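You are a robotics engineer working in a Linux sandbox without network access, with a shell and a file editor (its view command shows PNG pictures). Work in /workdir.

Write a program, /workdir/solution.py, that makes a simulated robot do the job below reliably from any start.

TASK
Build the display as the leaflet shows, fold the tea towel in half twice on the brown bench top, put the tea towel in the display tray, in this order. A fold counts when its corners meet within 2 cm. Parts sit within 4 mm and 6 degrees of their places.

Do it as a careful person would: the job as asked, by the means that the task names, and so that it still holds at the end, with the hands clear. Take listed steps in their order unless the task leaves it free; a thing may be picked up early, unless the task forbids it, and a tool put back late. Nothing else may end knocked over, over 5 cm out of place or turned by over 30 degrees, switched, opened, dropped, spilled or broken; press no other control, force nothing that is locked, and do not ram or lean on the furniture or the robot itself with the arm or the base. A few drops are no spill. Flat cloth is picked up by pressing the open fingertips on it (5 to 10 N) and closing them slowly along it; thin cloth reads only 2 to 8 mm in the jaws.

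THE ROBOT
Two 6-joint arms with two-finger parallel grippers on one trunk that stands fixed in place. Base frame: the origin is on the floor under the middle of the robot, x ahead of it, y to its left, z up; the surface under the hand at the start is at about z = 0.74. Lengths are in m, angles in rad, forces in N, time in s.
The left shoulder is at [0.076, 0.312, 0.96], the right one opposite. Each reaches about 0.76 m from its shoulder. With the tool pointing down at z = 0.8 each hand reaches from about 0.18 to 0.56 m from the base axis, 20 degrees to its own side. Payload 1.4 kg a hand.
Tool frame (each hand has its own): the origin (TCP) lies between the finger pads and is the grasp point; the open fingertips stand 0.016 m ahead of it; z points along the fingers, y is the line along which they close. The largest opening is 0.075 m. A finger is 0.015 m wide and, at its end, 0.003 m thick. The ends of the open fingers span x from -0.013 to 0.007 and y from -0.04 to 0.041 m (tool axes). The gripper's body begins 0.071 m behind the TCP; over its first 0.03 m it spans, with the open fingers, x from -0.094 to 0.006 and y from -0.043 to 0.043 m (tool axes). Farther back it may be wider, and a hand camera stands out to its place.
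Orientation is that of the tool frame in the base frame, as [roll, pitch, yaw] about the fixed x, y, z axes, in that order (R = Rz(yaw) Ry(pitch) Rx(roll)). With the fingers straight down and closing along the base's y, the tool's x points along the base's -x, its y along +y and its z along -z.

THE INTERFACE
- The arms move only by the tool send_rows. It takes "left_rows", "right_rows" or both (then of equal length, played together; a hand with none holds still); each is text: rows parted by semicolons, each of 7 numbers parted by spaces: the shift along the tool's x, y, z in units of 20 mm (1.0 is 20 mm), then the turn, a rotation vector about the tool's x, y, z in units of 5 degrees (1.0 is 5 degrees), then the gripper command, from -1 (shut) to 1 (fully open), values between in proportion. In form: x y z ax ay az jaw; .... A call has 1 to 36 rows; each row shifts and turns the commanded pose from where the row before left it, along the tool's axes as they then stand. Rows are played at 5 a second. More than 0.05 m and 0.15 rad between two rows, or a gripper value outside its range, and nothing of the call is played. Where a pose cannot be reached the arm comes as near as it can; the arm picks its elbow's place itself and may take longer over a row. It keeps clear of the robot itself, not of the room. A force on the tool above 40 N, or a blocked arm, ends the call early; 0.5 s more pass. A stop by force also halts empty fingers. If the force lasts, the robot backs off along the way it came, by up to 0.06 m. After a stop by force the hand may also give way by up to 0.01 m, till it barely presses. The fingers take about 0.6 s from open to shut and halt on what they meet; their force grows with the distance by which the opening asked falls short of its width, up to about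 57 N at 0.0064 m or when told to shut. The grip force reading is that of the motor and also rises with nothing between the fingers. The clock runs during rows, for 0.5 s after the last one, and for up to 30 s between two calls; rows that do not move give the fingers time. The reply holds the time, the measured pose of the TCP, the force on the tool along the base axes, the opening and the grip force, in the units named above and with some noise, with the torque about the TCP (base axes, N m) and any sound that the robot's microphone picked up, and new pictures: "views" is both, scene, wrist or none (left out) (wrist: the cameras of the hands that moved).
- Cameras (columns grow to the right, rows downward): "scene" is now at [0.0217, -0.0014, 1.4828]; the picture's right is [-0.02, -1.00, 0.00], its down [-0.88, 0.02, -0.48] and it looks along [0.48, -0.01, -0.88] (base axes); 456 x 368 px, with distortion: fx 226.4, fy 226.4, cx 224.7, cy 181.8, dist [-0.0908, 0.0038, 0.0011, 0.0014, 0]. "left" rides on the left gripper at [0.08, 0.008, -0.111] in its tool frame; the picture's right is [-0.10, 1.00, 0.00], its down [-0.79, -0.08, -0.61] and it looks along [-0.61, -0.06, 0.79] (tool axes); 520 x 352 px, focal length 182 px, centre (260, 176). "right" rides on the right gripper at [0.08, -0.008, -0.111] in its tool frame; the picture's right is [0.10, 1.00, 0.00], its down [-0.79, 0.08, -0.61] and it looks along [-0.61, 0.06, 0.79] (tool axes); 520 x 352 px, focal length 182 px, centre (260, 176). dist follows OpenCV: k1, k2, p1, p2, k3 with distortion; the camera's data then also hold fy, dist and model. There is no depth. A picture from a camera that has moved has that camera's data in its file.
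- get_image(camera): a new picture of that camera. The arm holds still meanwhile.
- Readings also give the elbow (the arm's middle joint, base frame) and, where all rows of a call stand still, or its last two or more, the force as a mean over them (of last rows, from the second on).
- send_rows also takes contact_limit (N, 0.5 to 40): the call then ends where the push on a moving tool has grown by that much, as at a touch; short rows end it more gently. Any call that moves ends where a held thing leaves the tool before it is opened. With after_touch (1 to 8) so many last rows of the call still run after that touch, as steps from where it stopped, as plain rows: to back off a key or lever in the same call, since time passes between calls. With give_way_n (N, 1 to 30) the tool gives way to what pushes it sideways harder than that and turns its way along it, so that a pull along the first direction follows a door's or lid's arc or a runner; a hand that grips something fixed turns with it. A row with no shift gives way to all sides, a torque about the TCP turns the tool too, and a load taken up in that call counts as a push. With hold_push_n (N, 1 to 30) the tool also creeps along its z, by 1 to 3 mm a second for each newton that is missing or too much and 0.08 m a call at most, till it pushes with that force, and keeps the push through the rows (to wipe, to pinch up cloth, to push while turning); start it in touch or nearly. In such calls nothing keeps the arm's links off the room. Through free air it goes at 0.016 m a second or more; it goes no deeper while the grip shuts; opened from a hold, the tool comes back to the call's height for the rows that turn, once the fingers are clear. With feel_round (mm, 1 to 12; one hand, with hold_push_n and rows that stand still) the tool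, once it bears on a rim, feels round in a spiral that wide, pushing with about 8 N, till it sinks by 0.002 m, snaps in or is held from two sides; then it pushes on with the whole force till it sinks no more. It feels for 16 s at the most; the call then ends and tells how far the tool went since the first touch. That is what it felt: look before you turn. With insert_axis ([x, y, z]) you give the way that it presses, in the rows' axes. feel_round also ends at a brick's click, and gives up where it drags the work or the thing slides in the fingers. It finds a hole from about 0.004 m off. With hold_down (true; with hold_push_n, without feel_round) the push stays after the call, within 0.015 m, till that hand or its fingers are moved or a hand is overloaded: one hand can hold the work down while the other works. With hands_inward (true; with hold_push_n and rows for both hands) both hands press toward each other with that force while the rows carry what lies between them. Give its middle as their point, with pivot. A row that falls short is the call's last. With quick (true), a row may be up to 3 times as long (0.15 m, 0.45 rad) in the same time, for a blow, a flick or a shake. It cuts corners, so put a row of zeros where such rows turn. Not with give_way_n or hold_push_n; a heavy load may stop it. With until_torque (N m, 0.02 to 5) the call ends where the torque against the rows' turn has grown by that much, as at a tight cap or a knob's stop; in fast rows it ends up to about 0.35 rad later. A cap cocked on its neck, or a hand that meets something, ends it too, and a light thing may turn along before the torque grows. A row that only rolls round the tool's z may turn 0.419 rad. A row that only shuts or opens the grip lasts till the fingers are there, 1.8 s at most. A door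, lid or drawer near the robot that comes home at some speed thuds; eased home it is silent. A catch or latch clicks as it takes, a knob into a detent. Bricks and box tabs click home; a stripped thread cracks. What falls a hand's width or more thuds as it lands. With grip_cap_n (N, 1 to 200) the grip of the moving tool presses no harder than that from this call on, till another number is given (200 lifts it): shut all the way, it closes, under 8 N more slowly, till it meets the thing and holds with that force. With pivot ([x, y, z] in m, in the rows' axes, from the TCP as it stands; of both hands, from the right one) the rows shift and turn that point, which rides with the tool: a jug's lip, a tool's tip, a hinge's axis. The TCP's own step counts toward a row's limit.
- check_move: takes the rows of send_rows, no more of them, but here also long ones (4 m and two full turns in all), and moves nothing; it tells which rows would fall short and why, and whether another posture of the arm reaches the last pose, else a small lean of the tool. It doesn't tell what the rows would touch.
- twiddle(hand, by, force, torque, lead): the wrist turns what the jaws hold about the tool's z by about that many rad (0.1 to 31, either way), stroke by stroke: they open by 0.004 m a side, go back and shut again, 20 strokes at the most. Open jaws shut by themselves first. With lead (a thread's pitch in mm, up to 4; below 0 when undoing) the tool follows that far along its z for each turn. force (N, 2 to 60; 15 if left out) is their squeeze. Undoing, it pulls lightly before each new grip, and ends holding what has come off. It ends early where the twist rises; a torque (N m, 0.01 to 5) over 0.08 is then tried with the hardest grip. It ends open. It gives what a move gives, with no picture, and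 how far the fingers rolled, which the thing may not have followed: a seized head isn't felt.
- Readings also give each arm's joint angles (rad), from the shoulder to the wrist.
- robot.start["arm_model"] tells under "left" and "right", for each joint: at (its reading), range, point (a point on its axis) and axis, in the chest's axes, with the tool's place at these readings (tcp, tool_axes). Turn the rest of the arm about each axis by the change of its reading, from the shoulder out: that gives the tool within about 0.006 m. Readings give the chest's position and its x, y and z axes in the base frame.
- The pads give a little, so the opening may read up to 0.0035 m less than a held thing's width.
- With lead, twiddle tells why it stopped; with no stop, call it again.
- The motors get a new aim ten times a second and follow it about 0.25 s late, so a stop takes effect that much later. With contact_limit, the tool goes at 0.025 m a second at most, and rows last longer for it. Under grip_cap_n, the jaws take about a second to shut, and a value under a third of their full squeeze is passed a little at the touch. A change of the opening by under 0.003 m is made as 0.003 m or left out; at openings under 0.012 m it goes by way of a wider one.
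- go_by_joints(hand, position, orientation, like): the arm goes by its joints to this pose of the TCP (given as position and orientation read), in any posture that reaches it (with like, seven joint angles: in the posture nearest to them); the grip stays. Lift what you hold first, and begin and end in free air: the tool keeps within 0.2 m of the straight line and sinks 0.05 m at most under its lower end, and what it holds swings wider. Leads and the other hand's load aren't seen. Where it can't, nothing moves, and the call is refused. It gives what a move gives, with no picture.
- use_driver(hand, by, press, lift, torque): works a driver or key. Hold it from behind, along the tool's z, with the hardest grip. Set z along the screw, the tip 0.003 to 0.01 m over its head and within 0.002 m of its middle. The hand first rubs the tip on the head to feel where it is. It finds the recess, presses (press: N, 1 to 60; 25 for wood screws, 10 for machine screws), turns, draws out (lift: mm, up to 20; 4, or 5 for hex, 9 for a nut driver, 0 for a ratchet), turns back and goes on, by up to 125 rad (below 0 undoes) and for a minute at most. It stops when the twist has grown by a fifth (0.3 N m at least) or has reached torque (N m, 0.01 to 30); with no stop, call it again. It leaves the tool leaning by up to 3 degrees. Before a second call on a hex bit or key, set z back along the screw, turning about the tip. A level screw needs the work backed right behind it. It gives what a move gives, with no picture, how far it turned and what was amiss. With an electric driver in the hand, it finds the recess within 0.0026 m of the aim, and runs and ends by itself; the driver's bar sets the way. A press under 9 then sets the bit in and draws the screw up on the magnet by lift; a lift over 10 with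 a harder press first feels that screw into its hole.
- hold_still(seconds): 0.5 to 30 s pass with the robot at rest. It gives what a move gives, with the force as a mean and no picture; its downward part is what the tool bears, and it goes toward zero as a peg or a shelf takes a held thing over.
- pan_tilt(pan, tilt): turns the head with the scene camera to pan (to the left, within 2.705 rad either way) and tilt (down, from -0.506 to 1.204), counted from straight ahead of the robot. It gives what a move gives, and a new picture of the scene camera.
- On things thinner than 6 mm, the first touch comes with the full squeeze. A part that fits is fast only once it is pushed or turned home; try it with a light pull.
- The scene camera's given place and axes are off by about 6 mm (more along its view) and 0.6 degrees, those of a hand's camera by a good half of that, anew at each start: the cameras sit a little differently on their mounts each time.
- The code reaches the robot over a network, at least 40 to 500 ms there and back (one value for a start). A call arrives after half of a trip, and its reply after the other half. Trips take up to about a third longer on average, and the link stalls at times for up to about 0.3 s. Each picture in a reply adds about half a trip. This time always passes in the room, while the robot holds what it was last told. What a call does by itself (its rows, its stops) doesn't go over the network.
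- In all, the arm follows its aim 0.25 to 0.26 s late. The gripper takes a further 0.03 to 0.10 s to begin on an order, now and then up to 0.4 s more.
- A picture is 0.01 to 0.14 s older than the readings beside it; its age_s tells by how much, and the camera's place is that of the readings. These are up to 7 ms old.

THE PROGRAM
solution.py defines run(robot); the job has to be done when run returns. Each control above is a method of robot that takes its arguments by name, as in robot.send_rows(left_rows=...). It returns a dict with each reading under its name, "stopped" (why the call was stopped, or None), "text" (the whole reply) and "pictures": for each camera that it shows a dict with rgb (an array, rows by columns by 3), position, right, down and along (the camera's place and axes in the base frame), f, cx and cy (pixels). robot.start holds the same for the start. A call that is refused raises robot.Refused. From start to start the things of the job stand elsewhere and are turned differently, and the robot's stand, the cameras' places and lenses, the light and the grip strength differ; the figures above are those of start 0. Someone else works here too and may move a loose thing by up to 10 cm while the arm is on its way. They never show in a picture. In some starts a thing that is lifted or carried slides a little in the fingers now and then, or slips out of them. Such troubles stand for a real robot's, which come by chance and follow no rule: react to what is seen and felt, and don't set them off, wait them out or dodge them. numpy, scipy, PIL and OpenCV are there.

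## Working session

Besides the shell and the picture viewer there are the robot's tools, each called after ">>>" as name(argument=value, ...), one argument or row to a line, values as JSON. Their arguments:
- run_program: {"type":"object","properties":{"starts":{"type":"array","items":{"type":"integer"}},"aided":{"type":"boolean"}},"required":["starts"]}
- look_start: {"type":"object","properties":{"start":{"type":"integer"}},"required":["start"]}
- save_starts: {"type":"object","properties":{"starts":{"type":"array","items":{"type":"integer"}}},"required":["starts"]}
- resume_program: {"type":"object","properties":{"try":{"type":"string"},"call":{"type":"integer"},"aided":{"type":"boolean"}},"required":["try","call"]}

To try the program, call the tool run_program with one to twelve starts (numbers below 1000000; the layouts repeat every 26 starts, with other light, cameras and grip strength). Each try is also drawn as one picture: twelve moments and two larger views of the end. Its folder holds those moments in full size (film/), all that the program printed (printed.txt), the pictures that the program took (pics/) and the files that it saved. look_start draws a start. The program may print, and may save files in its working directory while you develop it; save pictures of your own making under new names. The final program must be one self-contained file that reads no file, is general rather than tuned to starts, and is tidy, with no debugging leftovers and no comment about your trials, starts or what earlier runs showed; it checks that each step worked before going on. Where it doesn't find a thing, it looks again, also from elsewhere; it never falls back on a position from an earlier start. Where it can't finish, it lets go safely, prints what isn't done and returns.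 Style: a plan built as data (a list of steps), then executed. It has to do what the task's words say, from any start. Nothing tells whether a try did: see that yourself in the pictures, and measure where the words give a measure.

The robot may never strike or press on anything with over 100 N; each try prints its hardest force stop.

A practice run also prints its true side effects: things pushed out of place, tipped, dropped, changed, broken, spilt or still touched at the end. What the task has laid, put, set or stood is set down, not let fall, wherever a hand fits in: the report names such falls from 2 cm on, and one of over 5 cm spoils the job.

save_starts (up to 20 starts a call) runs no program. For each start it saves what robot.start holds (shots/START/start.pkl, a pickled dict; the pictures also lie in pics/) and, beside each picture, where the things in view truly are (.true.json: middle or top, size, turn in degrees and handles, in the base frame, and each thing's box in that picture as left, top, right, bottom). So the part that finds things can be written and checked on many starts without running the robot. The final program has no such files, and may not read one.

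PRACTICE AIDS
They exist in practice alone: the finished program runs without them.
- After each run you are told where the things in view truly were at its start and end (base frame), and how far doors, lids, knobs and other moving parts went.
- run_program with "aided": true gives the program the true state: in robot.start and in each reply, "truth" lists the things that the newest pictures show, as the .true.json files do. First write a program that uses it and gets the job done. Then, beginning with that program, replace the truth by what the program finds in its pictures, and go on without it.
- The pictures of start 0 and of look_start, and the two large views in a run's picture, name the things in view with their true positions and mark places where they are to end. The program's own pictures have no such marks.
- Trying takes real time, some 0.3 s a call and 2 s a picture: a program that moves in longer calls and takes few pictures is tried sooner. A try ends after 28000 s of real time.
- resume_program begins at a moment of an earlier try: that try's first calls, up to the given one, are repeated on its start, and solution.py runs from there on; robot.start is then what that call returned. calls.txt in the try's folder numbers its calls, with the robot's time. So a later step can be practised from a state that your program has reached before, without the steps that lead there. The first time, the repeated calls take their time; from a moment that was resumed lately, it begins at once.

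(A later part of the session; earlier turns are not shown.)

```bash
cd /workdir; python3 ov.py 064_start356 0-100000 2>&1 | head -150; ls runs/064_start356
```

```text
3 l 
5 r 
6 s 
8 l post block True q0.65 s1.02 n104|q0.66 s1.02 n107 u5 [ 4 11  0] yaw -3 tilt 0/0; sign True q0.89 s1.16 n120|q0.87 s1.15 n120 u32 [6 8 0] yaw 1 tilt 0/0; label True q0.66 s1.12 n75|q0.63 s1.09 n75 u41 [ 5 12  0] yaw 2 tilt 0/0; hoop True q0.46 s1.18 n38|q0.51 s1.19 n39 u14 [ 3 11  0] yaw -3 tilt 4/0; first post True q0.89 s1.31 n56|q0.89 s1.31 n56 u6 [ 9 12  0] yaw 87 tilt 3/0; second post True q0.86 s1.36 n56|q0.86 s1.36 n56 u5 [ 6 11  0] yaw 87 tilt 3/0
10 l post block True q0.78 s1.14 n117|q0.79 s1.14 n117 u15 [ 1 10  0] yaw -3 tilt 0/0; sign True q0.88 s0.95 n97|q0.88 s0.94 n97 u15 [ 1 11 -1] yaw -2 tilt 0/0; label True q0.97 s1.28 n84|q0.97 s1.27 n84 u9 [ 3 10  0] yaw -0 tilt 0/0; hoop True q0.74 s1.33 n40|q0.71 s1.33 n40 u11 [0 6 0] yaw -2 tilt 1/0; first post True q0.92 s1.30 n56|q0.91 s1.30 n56 u4 [3 6 0] yaw 88 tilt 1/0; second post True q0.95 s1.34 n56|q0.95 s1.34 n56 u1 [0 6 0] yaw 88 tilt 1/0
12 l post block True q0.55 s0.94 n81|q0.56 s0.92 n80 u5 [-1  8  0] yaw -2 tilt 0/0; sign True q0.96 s1.27 n138|q0.96 s1.27 n138 u6 [-1  9 -1] yaw -2 tilt 0/0; label True q0.95 s1.34 n81|q0.85 s1.33 n83 u4 [ 2 10  1] yaw -1 tilt 0/0; hoop True q0.69 s1.29 n32|q0.69 s1.29 n32 u1 [-2  5  0] yaw -2 tilt 1/0; first post True q0.84 s1.07 n44|q0.84 s1.06 n44 u9 [3 7 0] yaw 88 tilt 1/0; second post True q0.85 s1.24 n55|q0.86 s1.24 n56 u2 [1 6 0] yaw 88 tilt 1/0
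14 l post block True q0.69 s0.86 n119|q0.69 s0.86 n119 u1 [1 7 0] yaw -2 tilt 0/0; sign True q0.99 s1.19 n139|q0.99 s1.19 n139 u3 [ 0  9 -1] yaw -1 tilt 0/0; label True q0.95 s1.10 n21|q0.95 s1.10 n21 u3 [ 2 10  1] yaw -1 tilt 0/0; hoop True q0.73 s1.26 n48|q0.75 s1.26 n48 u5 [0 6 0] yaw -1 tilt 1/0; first post True q0.96 s1.19 n56|q0.96 s1.19 n56 u1 [2 6 0] yaw 88 tilt 0/0; second post True q0.97 s1.21 n29|q0.90 s1.19 n29 u1 [1 6 0] yaw 88 tilt 0/0
16 l post block True q0.65 s0.95 n108|q0.65 s0.94 n108 u1 [0 6 0] yaw -2 tilt 0/0; sign True q0.94 s1.00 n83|q0.93 s1.00 n83 u10 [ 1  9 -1] yaw -1 tilt 0/0; hoop True q0.76 s1.20 n25|q0.72 s1.19 n25 u2 [ 0  6 -1] yaw -1 tilt 1/0; first post True q0.97 s1.25 n32|q0.97 s1.25 n32 u1 [2 6 0] yaw 88 tilt 1/0; second post True q0.94 s1.21 n56|q0.94 s1.21 n56 u1 [1 6 0] yaw 88 tilt 1/0
18 r tray True q0.45 s1.20 n245|q0.60 s1.31 n254 u13 [-5  2  0] yaw -1 tilt 0/0; tray True q0.82 s1.70 n276|q0.82 s1.70 n276 u1 [-5  2  0] yaw -1 tilt 0/0
20 r tray True q0.80 s1.65 n230|q0.81 s1.65 n230 u0 [-5  2  0] yaw -1 tilt 0/0
22 r tray True q0.84 s1.81 n203|q0.84 s1.81 n203 u1 [-5  2  0] yaw -1 tilt 0/0
24 r tray True q0.83 s1.47 n209|q0.83 s1.48 n209 u2 [-5  2  0] yaw -1 tilt 0/0
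26 r tray True q0.82 s1.47 n188|q0.82 s1.47 n188 u1 [-4  2  0] yaw -1 tilt 0/0
27 s tray True q0.70 s1.41 n228|q0.68 s1.40 n223 u23 [-7 10  0] yaw -1 tilt 0/0
30 r tray True q0.80 s1.74 n236|q0.80 s1.74 n236 u2 [-7 10  0] yaw -1 tilt 0/0
32 r tray True q0.72 s1.64 n190|q0.73 s1.64 n190 u1 [-7 10  0] yaw -1 tilt 0/0
40 r tray True q0.57 s1.38 n115|q0.57 s1.38 n115 u3 [-7 11  0] yaw -1 tilt 0/0
42 r tray True q0.59 s1.36 n115|q0.61 s1.36 n115 u1 [-8 12  0] yaw -0 tilt 0/0
46 r tray True q0.71 s1.71 n263|q0.72 s1.71 n263 u2 [-6 11  0] yaw -0 tilt 0/0
47 s tray True q0.64 s1.36 n229|q0.64 s1.35 n229 u3 [-8 10  0] yaw -0 tilt 0/0
48 s label True q0.96 s1.46 n89|q0.96 s1.46 n89 u4 [4 5 1] yaw -0 tilt 0/0
51 l label True q0.97 s1.61 n87|q0.97 s1.61 n87 u7 [5 4 1] yaw -0 tilt 0/0
53 l label True q0.93 s1.58 n86|q0.93 s1.58 n86 u9 [5 4 1] yaw -0 tilt 0/0
59 l label True q0.96 s1.54 n48|q0.96 s1.54 n48 u1 [5 3 3] yaw -0 tilt 0/1
61 l label True q0.85 s1.07 n48|q0.81 s1.07 n48 u9 [ 2 -1  5] yaw -1 tilt 0/1
68 l label True q0.91 s1.24 n87|q0.91 s1.23 n87 u5 [-1 -4  3] yaw -1 tilt 0/1
69 s 
73 r label True q0.85 s1.27 n85|q0.87 s1.27 n85 u23 [-3 -1  4] yaw -1 tilt 0/1
75 r label True q0.80 s1.33 n86|q0.80 s1.33 n86 u7 [-3 -1  3] yaw -1 tilt 1/1
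81 r label True q0.71 s1.19 n45|q0.62 s1.34 n58 u13 [-2  1  4] yaw -1 tilt 4/1
82 s tray True q0.59 s1.21 n144|q0.57 s1.19 n143 u34 [-7  5  0] yaw 0 tilt 0/0
85 r label True q0.66 s1.53 n47|q0.76 s1.60 n46 u8 [-5  6  1] yaw 0 tilt 21/18
86 r tray True q0.78 s1.34 n104|q0.75 s1.35 n103 u1 [-7  5  0] yaw 0 tilt 0/0
87 r 
90 l tray False q0.39 s0.88 n237|q0.39 s0.88 n240 u1 [-7  5  0] yaw 0 tilt 0/0; label True q0.91 s1.28 n70|q0.69 s0.97 n73 u33 [-5  3  3] yaw 0 tilt 21/18
92 l tray True q0.87 s1.27 n255|q0.87 s1.27 n255 u10 [-7  2  0] yaw 0 tilt 0/0; label True q0.89 s1.23 n75|q0.89 s1.23 n75 u5 [-5  3  1] yaw 1 tilt 20/18
93 r tray True q0.79 s1.48 n103|q0.79 s1.47 n103 u1 [-7  2  0] yaw 0 tilt 0/0; label True q0.62 s1.48 n47|q0.73 s1.53 n45 u3 [-5  3  1] yaw 1 tilt 20/18
102 s tray True q0.74 s1.47 n108|q0.76 s1.48 n106 u1 [-5  0  0] yaw -0 tilt 0/0
106 r label True q0.77 s1.41 n45|q0.77 s1.42 n44 u3 [-1  3 -1] yaw -1 tilt 22/19
107 r tray True q0.80 s1.30 n114|q0.79 s1.30 n114 u1 [-5  0  0] yaw -0 tilt 0/0
108 r 
111 l tray True q0.66 s1.22 n239|q0.72 s1.23 n239 u9 [-5  0  0] yaw -0 tilt 0/0; label True q0.84 s1.36 n73|q0.82 s1.36 n73 u18 [-4  2  1] yaw 1 tilt 21/19
113 l tray True q0.89 s1.24 n250|q0.88 s1.24 n250 u2 [-5  0  0] yaw -0 tilt 0/0; label True q0.89 s1.29 n75|q0.89 s1.29 n75 u3 [-4  2  1] yaw 1 tilt 21/19
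114 r tray True q0.85 s1.26 n112|q0.86 s1.25 n112 u1 [-5  0  0] yaw -0 tilt 0/0; label True q0.59 s1.11 n46|q0.66 s1.21 n46 u31 [-4  2  1] yaw 1 tilt 20/19
125 r tray True q0.84 s1.49 n93|q0.86 s1.49 n92 u1 [-6  0  0] yaw 0 tilt 0/0; label True q0.81 s1.20 n27|q0.89 s1.18 n28 u4 [-2  1 -1] yaw -0 tilt 5/1
126 l tray True q0.88 s1.39 n205|q0.88 s1.39 n205 u0 [-5  0  0] yaw 0 tilt 0/0; label True q0.75 s1.08 n35|q0.58 s0.96 n33 u12 [-4  1  1] yaw 0 tilt 2/1
129 r tray True q0.81 s1.50 n125|q0.80 s1.36 n129 u2 [-6  0  0] yaw 0 tilt 0/0; label True q0.80 s1.33 n59|q0.80 s1.33 n59 u1 [-5  0  0] yaw -0 tilt 1/0
130 l tray True q0.83 s1.42 n252|q0.84 s1.43 n244 u0 [-5  0  0] yaw -0 tilt 0/0; label True q0.76 s1.19 n57|q0.76 s1.19 n57 u3 [-5  0  0] yaw -1 tilt 1/0
131 s label True q0.67 s1.29 n36|q0.69 s1.28 n36 u0 [-4  0  0] yaw -1 tilt 1/0
132 s post block True q0.51 s0.92 n116|q0.52 s0.91 n115 u0 ; first post True q0.82 s1.32 n56|q0.82 s1.32 n56 u1 [ 2  2 -1] yaw 88 tilt 1/0
135 l post block True q0.66 s1.01 n99|q0.66 s1.01 n99 u3 [1 2 0] yaw -2 tilt 0/0; first post True q0.91 s1.48 n56|q0.89 s1.48 n56 u1 [ 2  2 -1] yaw 88 tilt 1/0
137 l post block True q0.67 s0.89 n95|q0.67 s0.89 n95 u2 [1 2 0] yaw -2 tilt 0/0; first post True q0.89 s1.40 n56|q0.88 s1.40 n56 u1 [ 2  2 -1] yaw 88 tilt 1/0
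147 l first post True q1.00 s1.47 n49|q1.00 s1.47 n49 u3 [ 7  3 -2] yaw 89 tilt 1/1
149 l first post True q1.00 s1.42 n49|q1.00 s1.42 n49 u9 [ 4 -3  1] yaw -89 tilt 15/16
152 r first post True q0.88 s0.86 n48|q0.85 s0.86 n48 u8 [1 0 1] yaw -89 tilt 15/15
154 r first post True q0.92 s0.92 n49|q0.84 s0.88 n50 u5 [0 2 0] yaw -89 tilt 15/15
164 r first post True q0.81 s0.89 n36|q0.83 s0.91 n36 u14 [-2  1  5] yaw -90 tilt 13/15
165 s tray True q0.58 s1.14 n95|q0.54 s1.13 n94 u6 [-5  1  0] yaw -0 tilt 0/0
168 r first post True q0.89 s1.38 n36|q0.89 s1.38 n36 u0 [-7 -6  2] yaw 80 tilt 20/24
169 r tray True q0.83 s1.51 n161|q0.84 s1.51 n161 u3 [-5  1  0] yaw -0 tilt 0/0
170 r label True q0.86 s1.23 n43|q0.86 s1.23 n43 u4 [-4  0  0] yaw -0 tilt 1/0
172 l tray True q0.75 s1.27 n237|q0.71 s1.22 n233 u4 [-5  1  0] yaw -0 tilt 0/0; label True q0.73 s0.89 n59|q0.80 s0.91 n59 u18 [-4  1  1] yaw -0 tilt 1/0; first post True q0.84 s1.44 n44|q0.84 s1.44 n44 u31 [-4 -1  0] yaw 80 tilt 23/24
173 r tray True q0.89 s1.55 n154|q0.88 s1.54 n154 u3 [-5  1  0] yaw -0 tilt 0/0; label True q0.91 s1.46 n43|q0.91 s1.47 n43 u2 [-4  1  1] yaw -0 tilt 1/0; first post True q0.75 s1.26 n34|q0.75 s1.28 n33 u9 [-4 -1  1] yaw 80 tilt 23/24
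183 s tray True q0.63 s1.24 n120|q0.62 s1.23 n120 u0 [-7  3  0] yaw 1 tilt 0/0
186 r first post True q0.92 s1.47 n36|q0.92 s1.47 n36 u4 [-5 -5  3] yaw 79 tilt 20/21
187 r tray True q0.84 s1.47 n197|q0.84 s1.47 n197 u8 [-6  2  0] yaw 0 tilt 0/0
188 r label True q0.67 s0.79 n36|q0.67 s0.79 n36 u0 [-6  2  1] yaw -0 tilt 1/0
190 l tray True q0.58 s1.00 n138|q0.59 s1.00 n138 u1 [-6  2  0] yaw 0 tilt 0/0; label True q0.91 s1.01 n32|q0.90 s1.01 n30 u8 [-5  2  0] yaw -0 tilt 0/0
192 l tray True q0.66 s1.14 n203|q0.66 s1.14 n203 u3 [-5  2  0] yaw -0 tilt 0/0; label True q0.74 s0.88 n60|q0.69 s0.87 n59 u25 [-5  2  1] yaw -0 tilt 1/0
193 r tray True q0.85 s1.49 n193|q0.84 s1.49 n194 u0 [-6  2  0] yaw 0 tilt 0/0; label True q0.81 s1.41 n36|q0.81 s1.41 n36 u1 [-5  2  1] yaw -0 tilt 1/0; first post True q0.92 s1.50 n36|q0.92 s1.50 n36 u1 [-5 -3  2] yaw 79 tilt 19/21
201 s tray True q0.62 s1.20 n107|q0.63 s1.21 n108 u1 [-6  1  0] yaw 1 tilt 0/0
204 r first post True q0.89 s1.48 n36|q0.86 s1.48 n36 u0 [-5 -6  2] yaw 82 tilt 20/19
205 r tray True q0.80 s1.27 n196|q0.80 s1.26 n196 u4 [-6  1  0] yaw 0 tilt 0/0
206 r label True q0.65 s0.97 n37|q0.65 s0.97 n37 u0 [-5  1  1] yaw -0 tilt 1/0
208 l tray True q0.71 s1.24 n242|q0.68 s1.18 n244 u2 [-5  1  0] yaw -0 tilt 0/0; label True q0.58 s0.92 n57|q0.55 s0.93 n58 u6 [-5  2  1] yaw -0 tilt 1/0; first post True q0.90 s1.02 n30|q0.94 s0.99 n31 u24 [-4  0  0] yaw 81 tilt 19/19
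209 r tray True q0.85 s1.31 n191|q0.84 s1.31 n191 u4 [-5  2  0] yaw -0 tilt 0/0; label True q0.94 s1.50 n35|q0.94 s1.47 n36 u2 [-5  2  1] yaw -0 tilt 0/0; first post True q0.76 s1.32 n34|q0.74 s1.32 n34 u6 [-4  0  0] yaw 81 tilt 19/19
220 s tray True q0.59 s1.21 n109|q0.56 s1.22 n110 u0 [-7  2  0] yaw 1 tilt 0/0
223 r first post True q0.86 s1.50 n36|q0.89 s1.48 n36 u2 [-3 -4  2] yaw 78 tilt 20/19
224 r tray True q0.79 s1.26 n214|q0.79 s1.26 n214 u5 [-5  2  0] yaw -0 tilt 0/0
225 r label True q0.68 s1.01 n31|q0.68 s1.02 n31 u0 [-5  2  1] yaw -0 tilt 0/0
227 l tray True q0.63 s1.09 n211|q0.66 s1.11 n229 u2 [-6  2  0] yaw 0 tilt 0/0; label True q0.72 s1.00 n57|q0.70 s1.00 n58 u6 [-5  2  1] yaw -0 tilt 0/0; first post True q0.75 s1.09 n20|q0.76 s1.10 n21 u18 [-4  0 -1] yaw 78 tilt 20/19
228 r tray True q0.83 s1.73 n216|q0.83 s1.73 n216 u2 [-6  2  0] yaw 0 tilt 0/0; label True q0.85 s1.45 n30|q0.85 s1.46 n30 u0 [-5  2  1] yaw -0 tilt 0/0; first post True q0.80 s1.34 n35|q0.69 s1.36 n35 u4 [-4  1  0] yaw 78 tilt 20/19
237 s tray True q0.59 s1.24 n111|q0.59 s1.23 n111 u0 [-7  2  0] yaw 1 tilt 0/0
240 r first post True q0.83 s1.47 n36|q0.83 s1.48 n36 u3 [-5 -4  1] yaw 78 tilt 21/19
241 r tray True q0.77 s1.26 n215|q0.75 s1.26 n216 u5 [-6  2  0] yaw 0 tilt 0/0
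242 r label True q0.70 s1.00 n30|q0.68 s0.98 n31 u0 [-5  2  1] yaw 0 tilt 0/0
244 l tray True q0.55 s1.19 n211|q0.59 s1.19 n206 u1 [-6  2  0] yaw -0 tilt 0/0; label True q0.59 s0.81 n57|q0.59 s0.81 n57 u1 [-5  2  1] yaw -0 tilt 0/0; first post True q0.88 s1.05 n17|q0.88 s1.05 n17 u9 [-4  1  0] yaw 78 tilt 20/20
245 r tray True q0.83 s1.74 n233|q0.82 s1.74 n233 u6 [-6  2  0] yaw -0 tilt 0/0; label True q0.86 s1.44 n30|q0.86 s1.43 n30 u1 [-5  2  1] yaw -0 tilt 0/0; first post True q0.79 s1.34 n35|q0.77 s1.38 n35 u2 [-5  0  1] yaw 78 tilt 20/20
254 s tray True q0.60 s1.25 n111|q0.60 s1.24 n111 u0 [-7  2  0] yaw 1 tilt 0/0
257 r first post True q0.89 s1.49 n36|q0.89 s1.49 n36 u3 [-4 -4  2] yaw 78 tilt 22/21
258 r tray True q0.77 s1.21 n233|q0.77 s1.21 n233 u7 [-5  2  0] yaw -0 tilt 0/0
259 r label True q0.73 s1.06 n30|q0.74 s1.07 n31 u0 [-5  2  1] yaw -0 tilt 0/0
261 l tray True q0.70 s1.32 n204|q0.69 s1.30 n198 u2 [-5  2  0] yaw -0 tilt 0/0; label True q0.68 s1.00 n57|q0.70 s1.02 n57 u3 [-5  2  1] yaw -0 tilt 0/0
262 r tray True q0.82 s1.77 n213|q0.80 s1.76 n213 u20 [-6  2  0] yaw 0 tilt 0/0; label True q0.90 s1.44 n30|q0.90 s1.44 n30 u0 [-5  2  1] yaw -0 tilt 0/0; first post True q0.92 s1.47 n37|q0.89 s1.46 n37 u1 [-6 -4  2] yaw 79 tilt 23/21
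273 s tray True q0.60 s1.22 n109|q0.60 s1.22 n109 u0 [-6  2  0] yaw 0 tilt 0/0
276 r first post True q0.86 s1.48 n36|q0.86 s1.47 n36 u0 [-4 -5  1] yaw 80 tilt 20/20
277 r tray True q0.77 s1.25 n205|q0.78 s1.25 n205 u2 [-6  2  0] yaw 0 tilt 0/0
278 r label True q0.66 s0.97 n35|q0.66 s0.97 n35 u0 [-5  2  1] yaw -0 tilt 0/0
280 l tray True q0.66 s1.21 n234|q0.69 s1.21 n220 u5 [-6  1  0] yaw 0 tilt 0/0; label True q0.79 s1.09 n57|q0.79 s1.09 n57 u15 [-7  1  1] yaw 0 tilt 0/0; first post True q0.91 s0.86 n23|q0.91 s0.86 n23 u17 [-6  0 -1] yaw 80 tilt 20/20
281 r tray True q0.79 s1.71 n208|q0.80 s1.71 n208 u1 [-6  1  0] yaw 0 tilt 0/0; label True q0.94 s1.44 n34|q0.94 s1.44 n34 u1 [-7  1  2] yaw 0 tilt 0/0; first post True q0.74 s1.38 n35|q0.78 s1.44 n36 u4 [-6  0  0] yaw 80 tilt 20/20
292 s tray True q0.59 s1.23 n110|q0.59 s1.22 n109 u0 [-7  2  0] yaw 1 tilt 0/0
295 r first post True q0.86 s1.47 n36|q0.86 s1.48 n36 u2 [-5 -4  1] yaw 78 tilt 20/19
296 r tray True q0.78 s1.67 n212|q0.78 s1.67 n212 u2 [-6  2  0] yaw 0 tilt 0/0
297 r label True q0.68 s1.00 n31|q0.68 s1.00 n31 u0 [-5  2  1] yaw 0 tilt 0/0
299 l tray True q0.59 s1.08 n208|q0.56 s1.06 n205 u2 [-6  2  0] yaw 0 tilt 0/0; label True q0.77 s1.08 n57|q0.77 s1.08 n57 u6 [-6  2  2] yaw 0 tilt 0/0; first post True q0.88 s1.16 n17|q0.82 s1.15 n17 u10 [-6 -1  0] yaw 79 tilt 20/19
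300 r tray True q0.82 s1.77 n213|q0.83 s1.77 n213 u1 [-6  2  0] yaw 0 tilt 0/0; label True q0.90 s1.47 n31|q0.90 s1.47 n31 u0 [-6  2  2] yaw 0 tilt 0/0; first post True q0.80 s1.42 n35|q0.77 s1.39 n35 u2 [-6 -1  0] yaw 79 tilt 19/19
311 s tray True q0.59 s1.21 n109|q0.58 s1.23 n109 u0 [-6  2  0] yaw 1 tilt 0/0
314 r first post True q0.86 s1.50 n36|q0.86 s1.48 n36 u2 [-5 -4  1] yaw 78 tilt 21/20
315 r tray True q0.80 s1.28 n215|q0.80 s1.28 n215 u3 [-5  2  0] yaw 0 tilt 0/0
316 r label True q0.68 s1.04 n31|q0.68 s1.04 n31 u0 [-5  2  1] yaw 0 tilt 0/0
318 l tray True q0.68 s1.21 n221|q0.61 s1.18 n219 u1 [-5  2  0] yaw -0 tilt 0/0; label True q0.77 s1.12 n57|q0.71 s1.12 n59 u8 [-5  2  2] yaw 0 tilt 0/0; first post True q0.75 s1.08 n20|q0.75 s1.10 n20 u16 [-6  1  0] yaw 78 tilt 21/21
319 r tray True q0.86 s1.78 n217|q0.86 s1.79 n217 u11 [-5  2  0] yaw 0 tilt 0/0; label True q0.90 s1.46 n31|q0.90 s1.46 n31 u1 [-5  2  2] yaw 0 tilt 0/0; first post True q0.74 s1.37 n35|q0.81 s1.43 n36 u4 [-5  1  0] yaw 78 tilt 21/21
329 s tray True q0.58 s1.21 n110|q0.59 s1.20 n110 u0 [-7  2  0] yaw 1 tilt 0/0
332 r first post True q0.89 s1.45 n36|q0.86 s1.48 n36 u3 [-5 -3  1] yaw 78 tilt 21/19
333 r tray True q0.81 s1.68 n213|q0.81 s1.67 n213 u2 [-6  2  0] yaw 0 tilt 0/0
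334 r label True q0.68 s1.00 n31|q0.68 s1.00 n31 u0 [-6  2  2] yaw -0 tilt 0/0
336 l tray True q0.63 s1.16 n205|q0.63 s1.21 n224 u2 [-6  2  0] yaw -0 tilt 0/0; label True q0.82 s1.02 n60|q0.83 s1.02 n59 u13 [-6  2  2] yaw 0 tilt 0/0; first post True q0.81 s1.10 n16|q0.75 s1.03 n16 u10 [-5  0  0] yaw 77 tilt 20/19
337 r tray True q0.83 s1.77 n212|q0.84 s1.77 n212 u1 [-6  2  0] yaw 0 tilt 0/0; label True q0.90 s1.51 n30|q0.87 s1.51 n30 u1 [-6  2  2] yaw 0 tilt 0/0; first post True q0.82 s1.40 n35|q0.73 s1.37 n35 u3 [-5  0  1] yaw 78 tilt 20/19
347 s tray True q0.60 s1.22 n111|q0.59 s1.19 n111 u0 [-7  2  0] yaw 1 tilt 0/0
350 r first post True q0.86 s1.50 n36|q0.81 s1.47 n36 u2 [-4 -4  1] yaw 77 tilt 21/20
351 r tray True q0.81 s1.70 n214|q0.81 s1.70 n214 u2 [-6  2  0] yaw 0 tilt 0/0
352 r label True q0.70 s1.04 n30|q0.68 s1.03 n31 u0 [-6  2  2] yaw 0 tilt 0/0
354 l tray True q0.68 s1.17 n218|q0.59 s1.14 n201 u1 [-6  2  0] yaw -0 tilt 0/0; label True q0.75 s1.00 n57|q0.74 s1.00 n57 u2 [-5  2  2] yaw -0 tilt 0/0; first post True q0.70 s1.25 n20|q0.70 s1.20 n20 u12 [-5  0  0] yaw 77 tilt 22/21
355 r tray True q0.83 s1.71 n214|q0.82 s1.71 n214 u1 [-6  2  0] yaw -0 tilt 0/0; label True q0.89 s1.42 n29|q0.89 s1.42 n29 u1 [-5  2  2] yaw -0 tilt 0/0; first post True q0.82 s1.35 n34|q0.75 s1.34 n34 u5 [-5  0  0] yaw 78 tilt 21/21
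366 s tray True q0.60 s1.23 n111|q0.60 s1.23 n111 u0 [-7  2  0] yaw 1 tilt 0/0
369 r first post True q0.86 s1.48 n36|q0.83 s1.48 n36 u3 [-4 -3  2] yaw 78 tilt 21/20
370 r tray True q0.84 s1.70 n215|q0.83 s1.71 n213 u2 [-6  2  0] yaw 0 tilt 0/0
371 r label True q0.69 s1.03 n29|q0.69 s1.03 n29 u0 [-6  2  2] yaw 0 tilt 0/0
373 l tray True q0.70 s1.18 n203|q0.71 s1.18 n203 u1 [-6  2  0] yaw -0 tilt 0/0; label True q0.77 s1.03 n57|q0.75 s1.03 n57 u2 [-5  2  2] yaw -0 tilt 0/0; first post True q0.81 s1.27 n16|q0.81 s1.27 n16 u17 [-5  1  0] yaw 78 tilt 20/20
374 r tray True q0.85 s1.81 n215|q0.84 s1.81 n215 u2 [-6  2  0] yaw -0 tilt 0/0; label True q0.83 s1.46 n29|q0.86 s1.46 n29 u0 [-5  2  2] yaw -0 tilt 0/0; first post True q0.84 s1.36 n34|q0.73 s1.37 n35 u6 [-5  0  0] yaw 79 tilt 20/20
384 s leaflet True q0.68 s1.39 n103|q0.67 s1.38 n103 u2 ; tray True q0.57 s1.19 n113|q0.58 s1.17 n113 u0 [-7  2  0] yaw 0 tilt 0/0; post block True q0.75 s1.16 n117|q0.74 s1.16 n117 u2 ; sign True q0.71 s0.99 n152|q0.70 s0.98 n152 u3 [ 2  2 -1] yaw -1 tilt 0/0; hoop True q0.76 s1.23 n42|q0.76 s1.23 n42 u2 [ 3  0 -1] yaw -1 tilt 1/0; second post True q0.91 s1.35 n56|q0.91 s1.35 n56 u3 [ 5  1 -1] yaw 88 tilt 0/0
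385 s tray True q0.58 s1.19 n113|q0.58 s1.17 n113 u0 [-7  2  0] yaw 0 tilt 0/0
387 r first post True q0.83 s1.46 n36|q0.84 s1.46 n37 u3 [-5 -3  1] yaw 79 tilt 22/20
388 r tray True q0.78 s1.67 n212|q0.78 s1.67 n212 u3 [-7  2  0] yaw -0 tilt 0/0
389 r label True q0.70 s1.00 n30|q0.70 s1.00 n30 u0 [-7  2  2] yaw -0 tilt 0/0
391 l tray True q0.64 s1.14 n204|q0.62 s1.12 n204 u1 [-6  2  0] yaw -0 tilt 0/0; label True q0.73 s0.94 n57|q0.75 s0.93 n57 u3 [-6  2  2] yaw -0 tilt 0/0; first post True q0.81 s0.89 n21|q0.86 s0.94 n21 u8 [-4  1  1] yaw 79 tilt 21/20
392 r tray True q0.81 s1.75 n213|q0.80 s1.75 n213 u1 [-6  2  0] yaw -0 tilt 0/0; label True q0.93 s1.49 n29|q0.93 s1.49 n29 u1 [-6  2  2] yaw -0 tilt 0/0; first post True q0.79 s1.39 n35|q0.81 s1.39 n35 u2 [-5  0  1] yaw 79 tilt 21/20
401 s tray True q0.60 s1.22 n114|q0.61 s1.21 n114 u0 [-7  2  0] yaw -0 tilt 0/0
404 r first post True q0.86 s1.50 n36|q0.86 s1.50 n36 u3 [-4 -3  1] yaw 79 tilt 21/20
405 r tray True q0.80 s1.71 n213|q0.80 s1.71 n213 u2 [-6  2  0] yaw -0 tilt 0/0
406 r label True q0.68 s1.01 n31|q0.68 s1.01 n31 u0 [-5  2  2] yaw 1 tilt 0/0
408 l tray True q0.68 s1.19 n212|q0.67 s1.20 n228 u1 [-6  2  0] yaw -1 tilt 0/0; label True q0.75 s1.16 n57|q0.77 s1.16 n57 u3 [-5  2  2] yaw 0 tilt 0/0; first post True q0.84 s0.91 n25|q0.84 s0.89 n25 u17 [-5  1 -1] yaw 79 tilt 20/20
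409 r tray True q0.80 s1.75 n213|q0.82 s1.75 n213 u1 [-6  2  0] yaw -1 tilt 0/0; label True q0.83 s1.42 n31|q0.83 s1.42 n31 u0 [-5  2  2] yaw 1 tilt 0/0; first post True q0.76 s1.35 n35|q0.73 s1.36 n35 u6 [-5  1  0] yaw 79 tilt 20/20
419 s tray True q0.62 s1.21 n116|q0.61 s1.20 n116 u0 [-6  2  0] yaw -0 tilt 0/0
422 r first post True q0.89 s1.49 n36|q0.89 s1.50 n36 u4 [-4 -2  1] yaw 80 tilt 21/20
423 r tray True q0.74 s1.65 n212|q0.51 s1.63 n214 u1 [-6  2  0] yaw -0 tilt 0/0
424 r label True q0.68 s1.04 n31|q0.69 s1.05 n32 u0 [-6  2  2] yaw 1 tilt 0/0
426 l tray True q0.65 s1.15 n226|q0.62 s1.13 n207 u1 [-5  2  0] yaw -1 tilt 0/0; label True q0.51 s0.76 n57|q0.63 s0.78 n57 u1 [-6  2  2] yaw 0 tilt 0/0; first post True q0.83 s0.81 n24|q0.83 s0.80 n24 u12 [-4  1  1] yaw 80 tilt 21/20
427 r tray True q0.78 s1.74 n213|q0.79 s1.74 n213 u1 [-6  2  0] yaw -1 tilt 0/0; label True q0.87 s1.48 n31|q0.87 s1.48 n31 u0 [-6  2  2] yaw 0 tilt 0/0; first post True q0.71 s1.38 n35|q0.86 s1.46 n36 u3 [-4  0  1] yaw 80 tilt 21/20
437 s tray True q0.61 s1.20 n114|q0.61 s1.19 n114 u0 [-7  3  0] yaw -0 tilt 0/0
calls.txt
film
film.png
log.pkl
pics
printed.txt
solution.py
state_0.pkl
state_131.pkl
state_16.pkl
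state_26.pkl
state_47.pkl
state_5.pkl
state_6.pkl
texts.txt
```

```bash
cd /workdir; grep -n "" runs/064_start356/printed.txt | sed -n 1,110p | cut -c1-220; RAW=1 python3 ov.py 064_start356 2 2 192 193 208 209
```

```text
1:4:26 5:47    100 False -5,-4,-2.5 6,2,-0.8 27,10,0.7 36,14,2.7 35,28,-0.7
2:6:131    181 False 1,-5,-1.1 -1,0,-2.3 -1,2,-2.7 -2,3,-1.1 -1,2,-1.5
3:   199 False -1,2,-1.5 0,-2,-1.1 -1,0,-2.0 -1,-1,-2.2 -2,-0,-0.2 -1,-1,-0.8
4:   218 False -1,-1,-0.8 0,-3,-1.1 0,2,0.3 2,9,-1.8 1,11,-0.7 1,10,-3.1 1,10,-3.3
5:   235 False 1,10,-3.3 1,-3,-1.3 3,9,0.6 3,19,-1.2 3,20,0.0 2,19,-2.4 2,19,-2.6
6:   252 False 2,19,-2.6 1,-2,-0.8 5,14,2.1 3,22,-1.0 3,23,0.2 3,22,-2.1 1,21,-2.6
7:   271 False 1,21,-2.6 1,-4,-0.1 1,3,1.6 4,10,-0.8 3,11,0.6 3,10,-1.5 3,10,-1.8
8:   290 False 3,10,-1.8 -1,-7,-1.4 -1,1,-0.2 1,6,-1.5 -0,8,-0.6 -0,7,-2.7 -0,7,-3.1
9:   309 False -0,7,-3.1 -1,-6,-1.4 -1,1,0.4 1,8,-1.5 -0,10,-0.5 -1,8,-2.6 -1,8,-2.8
10:   327 False -1,8,-2.8 -0,-4,-1.7 -0,1,0.1 2,9,-1.1 1,11,-0.0 0,9,-2.5 -0,9,-2.9
11:   345 False -0,9,-2.9 1,-3,-1.0 1,3,0.9 2,10,-1.2 1,12,-0.1 -0,10,-2.9 -0,10,-3.1
12:   364 False -0,10,-3.1 1,-3,-1.5 1,2,0.6 2,11,-1.3 1,13,-0.1 1,12,-2.4 1,12,-2.8
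13:   381 False 1,12,-2.8 0,-4,-1.7 -0,2,-0.3 2,12,-1.3 0,14,-0.1 -1,12,-2.4 -1,12,-2.7
14:Trouble when trying to fit the first post: the first post does not get to its place
15:   399 False -1,12,-2.7 0,-4,-1.1 0,3,0.8 2,12,-0.9 1,13,0.3 1,13,-2.3 1,12,-2.8
16:   417 False 1,12,-2.8 0,-2,-1.9 1,10,0.7 2,18,-1.6 1,19,-0.1 1,18,-2.7 1,18,-3.1
17:   435 False 1,18,-3.1 1,-3,-1.1 0,4,1.0 2,14,-1.1 1,14,0.4 1,13,-2.4 1,13,-2.7
18:   454 False 1,13,-2.7 0,-3,-0.9 3,10,1.3 4,19,-0.7 2,20,0.5 2,19,-1.5 2,19,-1.9
19:   472 False 2,19,-1.9 0,-4,-1.4 0,3,0.8 2,13,-1.4 2,14,0.2 1,12,-2.5 0,12,-2.8
20:   491 False 0,12,-2.8 1,-3,-1.9 1,3,0.0 3,12,-2.1 2,13,-0.6 2,12,-3.1 1,12,-3.2
21:   509 False 1,12,-3.2 -0,-5,-1.5 -0,1,-0.1 2,7,-1.6 1,7,-0.2 1,6,-2.6 1,6,-2.9
22:   526 False 1,6,-2.9 0,-5,-1.6 1,2,0.1 2,10,-1.5 2,11,-0.1 1,9,-2.1 1,10,-2.4
23:   545 False 1,10,-2.4 -0,-7,-1.6 1,1,0.8 2,7,-1.1 2,7,0.2 2,7,-2.1 1,6,-2.1
24:   564 False 1,6,-2.1 -0,-7,-1.6 3,2,0.8 2,5,-1.5 2,5,0.0 1,4,-1.9 -0,3,-2.7
25:   604 False -9,-1,-20.0 0,-4,-1.6 -0,2,0.3 1,9,-1.4 1,10,-0.1 1,9,-2.6 0,9,-2.5
26:   621 False 0,9,-2.5 -1,-3,-1.9 -1,2,-0.4 1,9,-1.1 0,10,0.4 0,8,-2.2 0,8,-2.5
27:   640 False 0,8,-2.5 0,-5,0.1 -0,3,2.1 3,9,-0.0 2,9,1.1 2,8,-1.2 2,8,-1.4
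28:Trouble when trying to fit the first post: the first post does not get to its place
29:   658 False 2,8,-1.4 -0,-3,-1.6 0,2,0.7 2,6,-1.2 0,6,0.4 0,5,-1.8 0,5,-2.1
30:   677 False 0,5,-2.1 1,-3,-1.4 1,2,0.3 2,7,-0.8 2,7,0.6 1,6,-2.0 1,6,-2.3
31:   696 False 1,6,-2.3 1,-4,-1.0 2,6,0.9 2,11,-1.0 2,11,0.3 2,10,-2.1 2,10,-2.3
32:   713 False 2,10,-2.3 0,-4,-1.8 0,2,-0.3 1,7,-1.3 2,7,0.2 1,6,-2.3 0,6,-2.6
33:   732 False 0,6,-2.6 1,-4,-1.6 1,2,-0.1 2,8,-1.3 2,9,0.4 2,7,-1.9 1,7,-2.2
34:   751 False 1,7,-2.2 1,-3,-1.1 3,9,0.9 4,17,-0.9 2,18,0.6 2,17,-1.8 2,17,-2.1
35:   770 False 2,17,-2.1 0,-5,-1.8 3,7,2.6 3,13,-0.6 2,14,0.5 2,13,-1.6 2,13,-1.8
36:   787 False 2,13,-1.8 -0,-3,-1.4 1,11,0.8 2,17,-1.3 1,18,0.1 1,17,-2.3 1,17,-2.6
37:   804 False 1,17,-2.6 0,-3,-0.9 -0,2,1.0 1,8,-1.1 1,9,0.5 1,7,-2.0 1,7,-2.3
38:   822 False 1,7,-2.3 -0,-6,0.1 0,0,2.0 3,9,-0.3 2,9,0.7 2,9,-1.5 2,8,-1.6
39:   839 False 2,8,-1.6 1,-1,-1.2 2,12,2.4 2,18,-0.8 2,19,0.5 2,17,-1.8 1,18,-2.1
40:   856 False 1,18,-2.1 1,-3,-0.2 0,5,1.8 3,16,-1.0 3,17,0.9 3,15,-1.4 3,16,-1.7
41:   875 False 3,16,-1.7 1,-3,-1.4 3,10,1.9 3,17,-1.1 1,17,0.0 1,16,-2.4 1,16,-2.7
42:   894 False 1,16,-2.7 -0,-6,0.0 1,2,1.8 3,10,-0.8 2,10,1.2 2,9,-1.3 3,9,-1.6
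43:Trouble when trying to fit the first post: the first post does not get to its place
44:   914 False 3,9,-1.6 1,-7,-1.5 -0,0,0.2 1,3,-1.7 1,3,0.2 0,2,-2.3 -0,1,-2.4
45:   952 False 10,15,-24.5 1,-2,-0.8 5,15,4.3 3,20,-0.2 2,21,0.7 2,20,-1.2 2,20,-1.6
46:   1029 False 11,11,-27.8 -0,-2,-2.1 -2,4,-4.0 -1,6,-2.7 -0,7,-11.6 -0,7,-16.2 -0,7,-16.6
47:Trouble when trying to fit the first post: no way to get the first post to its place
48:Trouble when trying to fit the first post: the first post is not to be found
49:calls 1063 sim 2322s real 2657s cpu 259s
```

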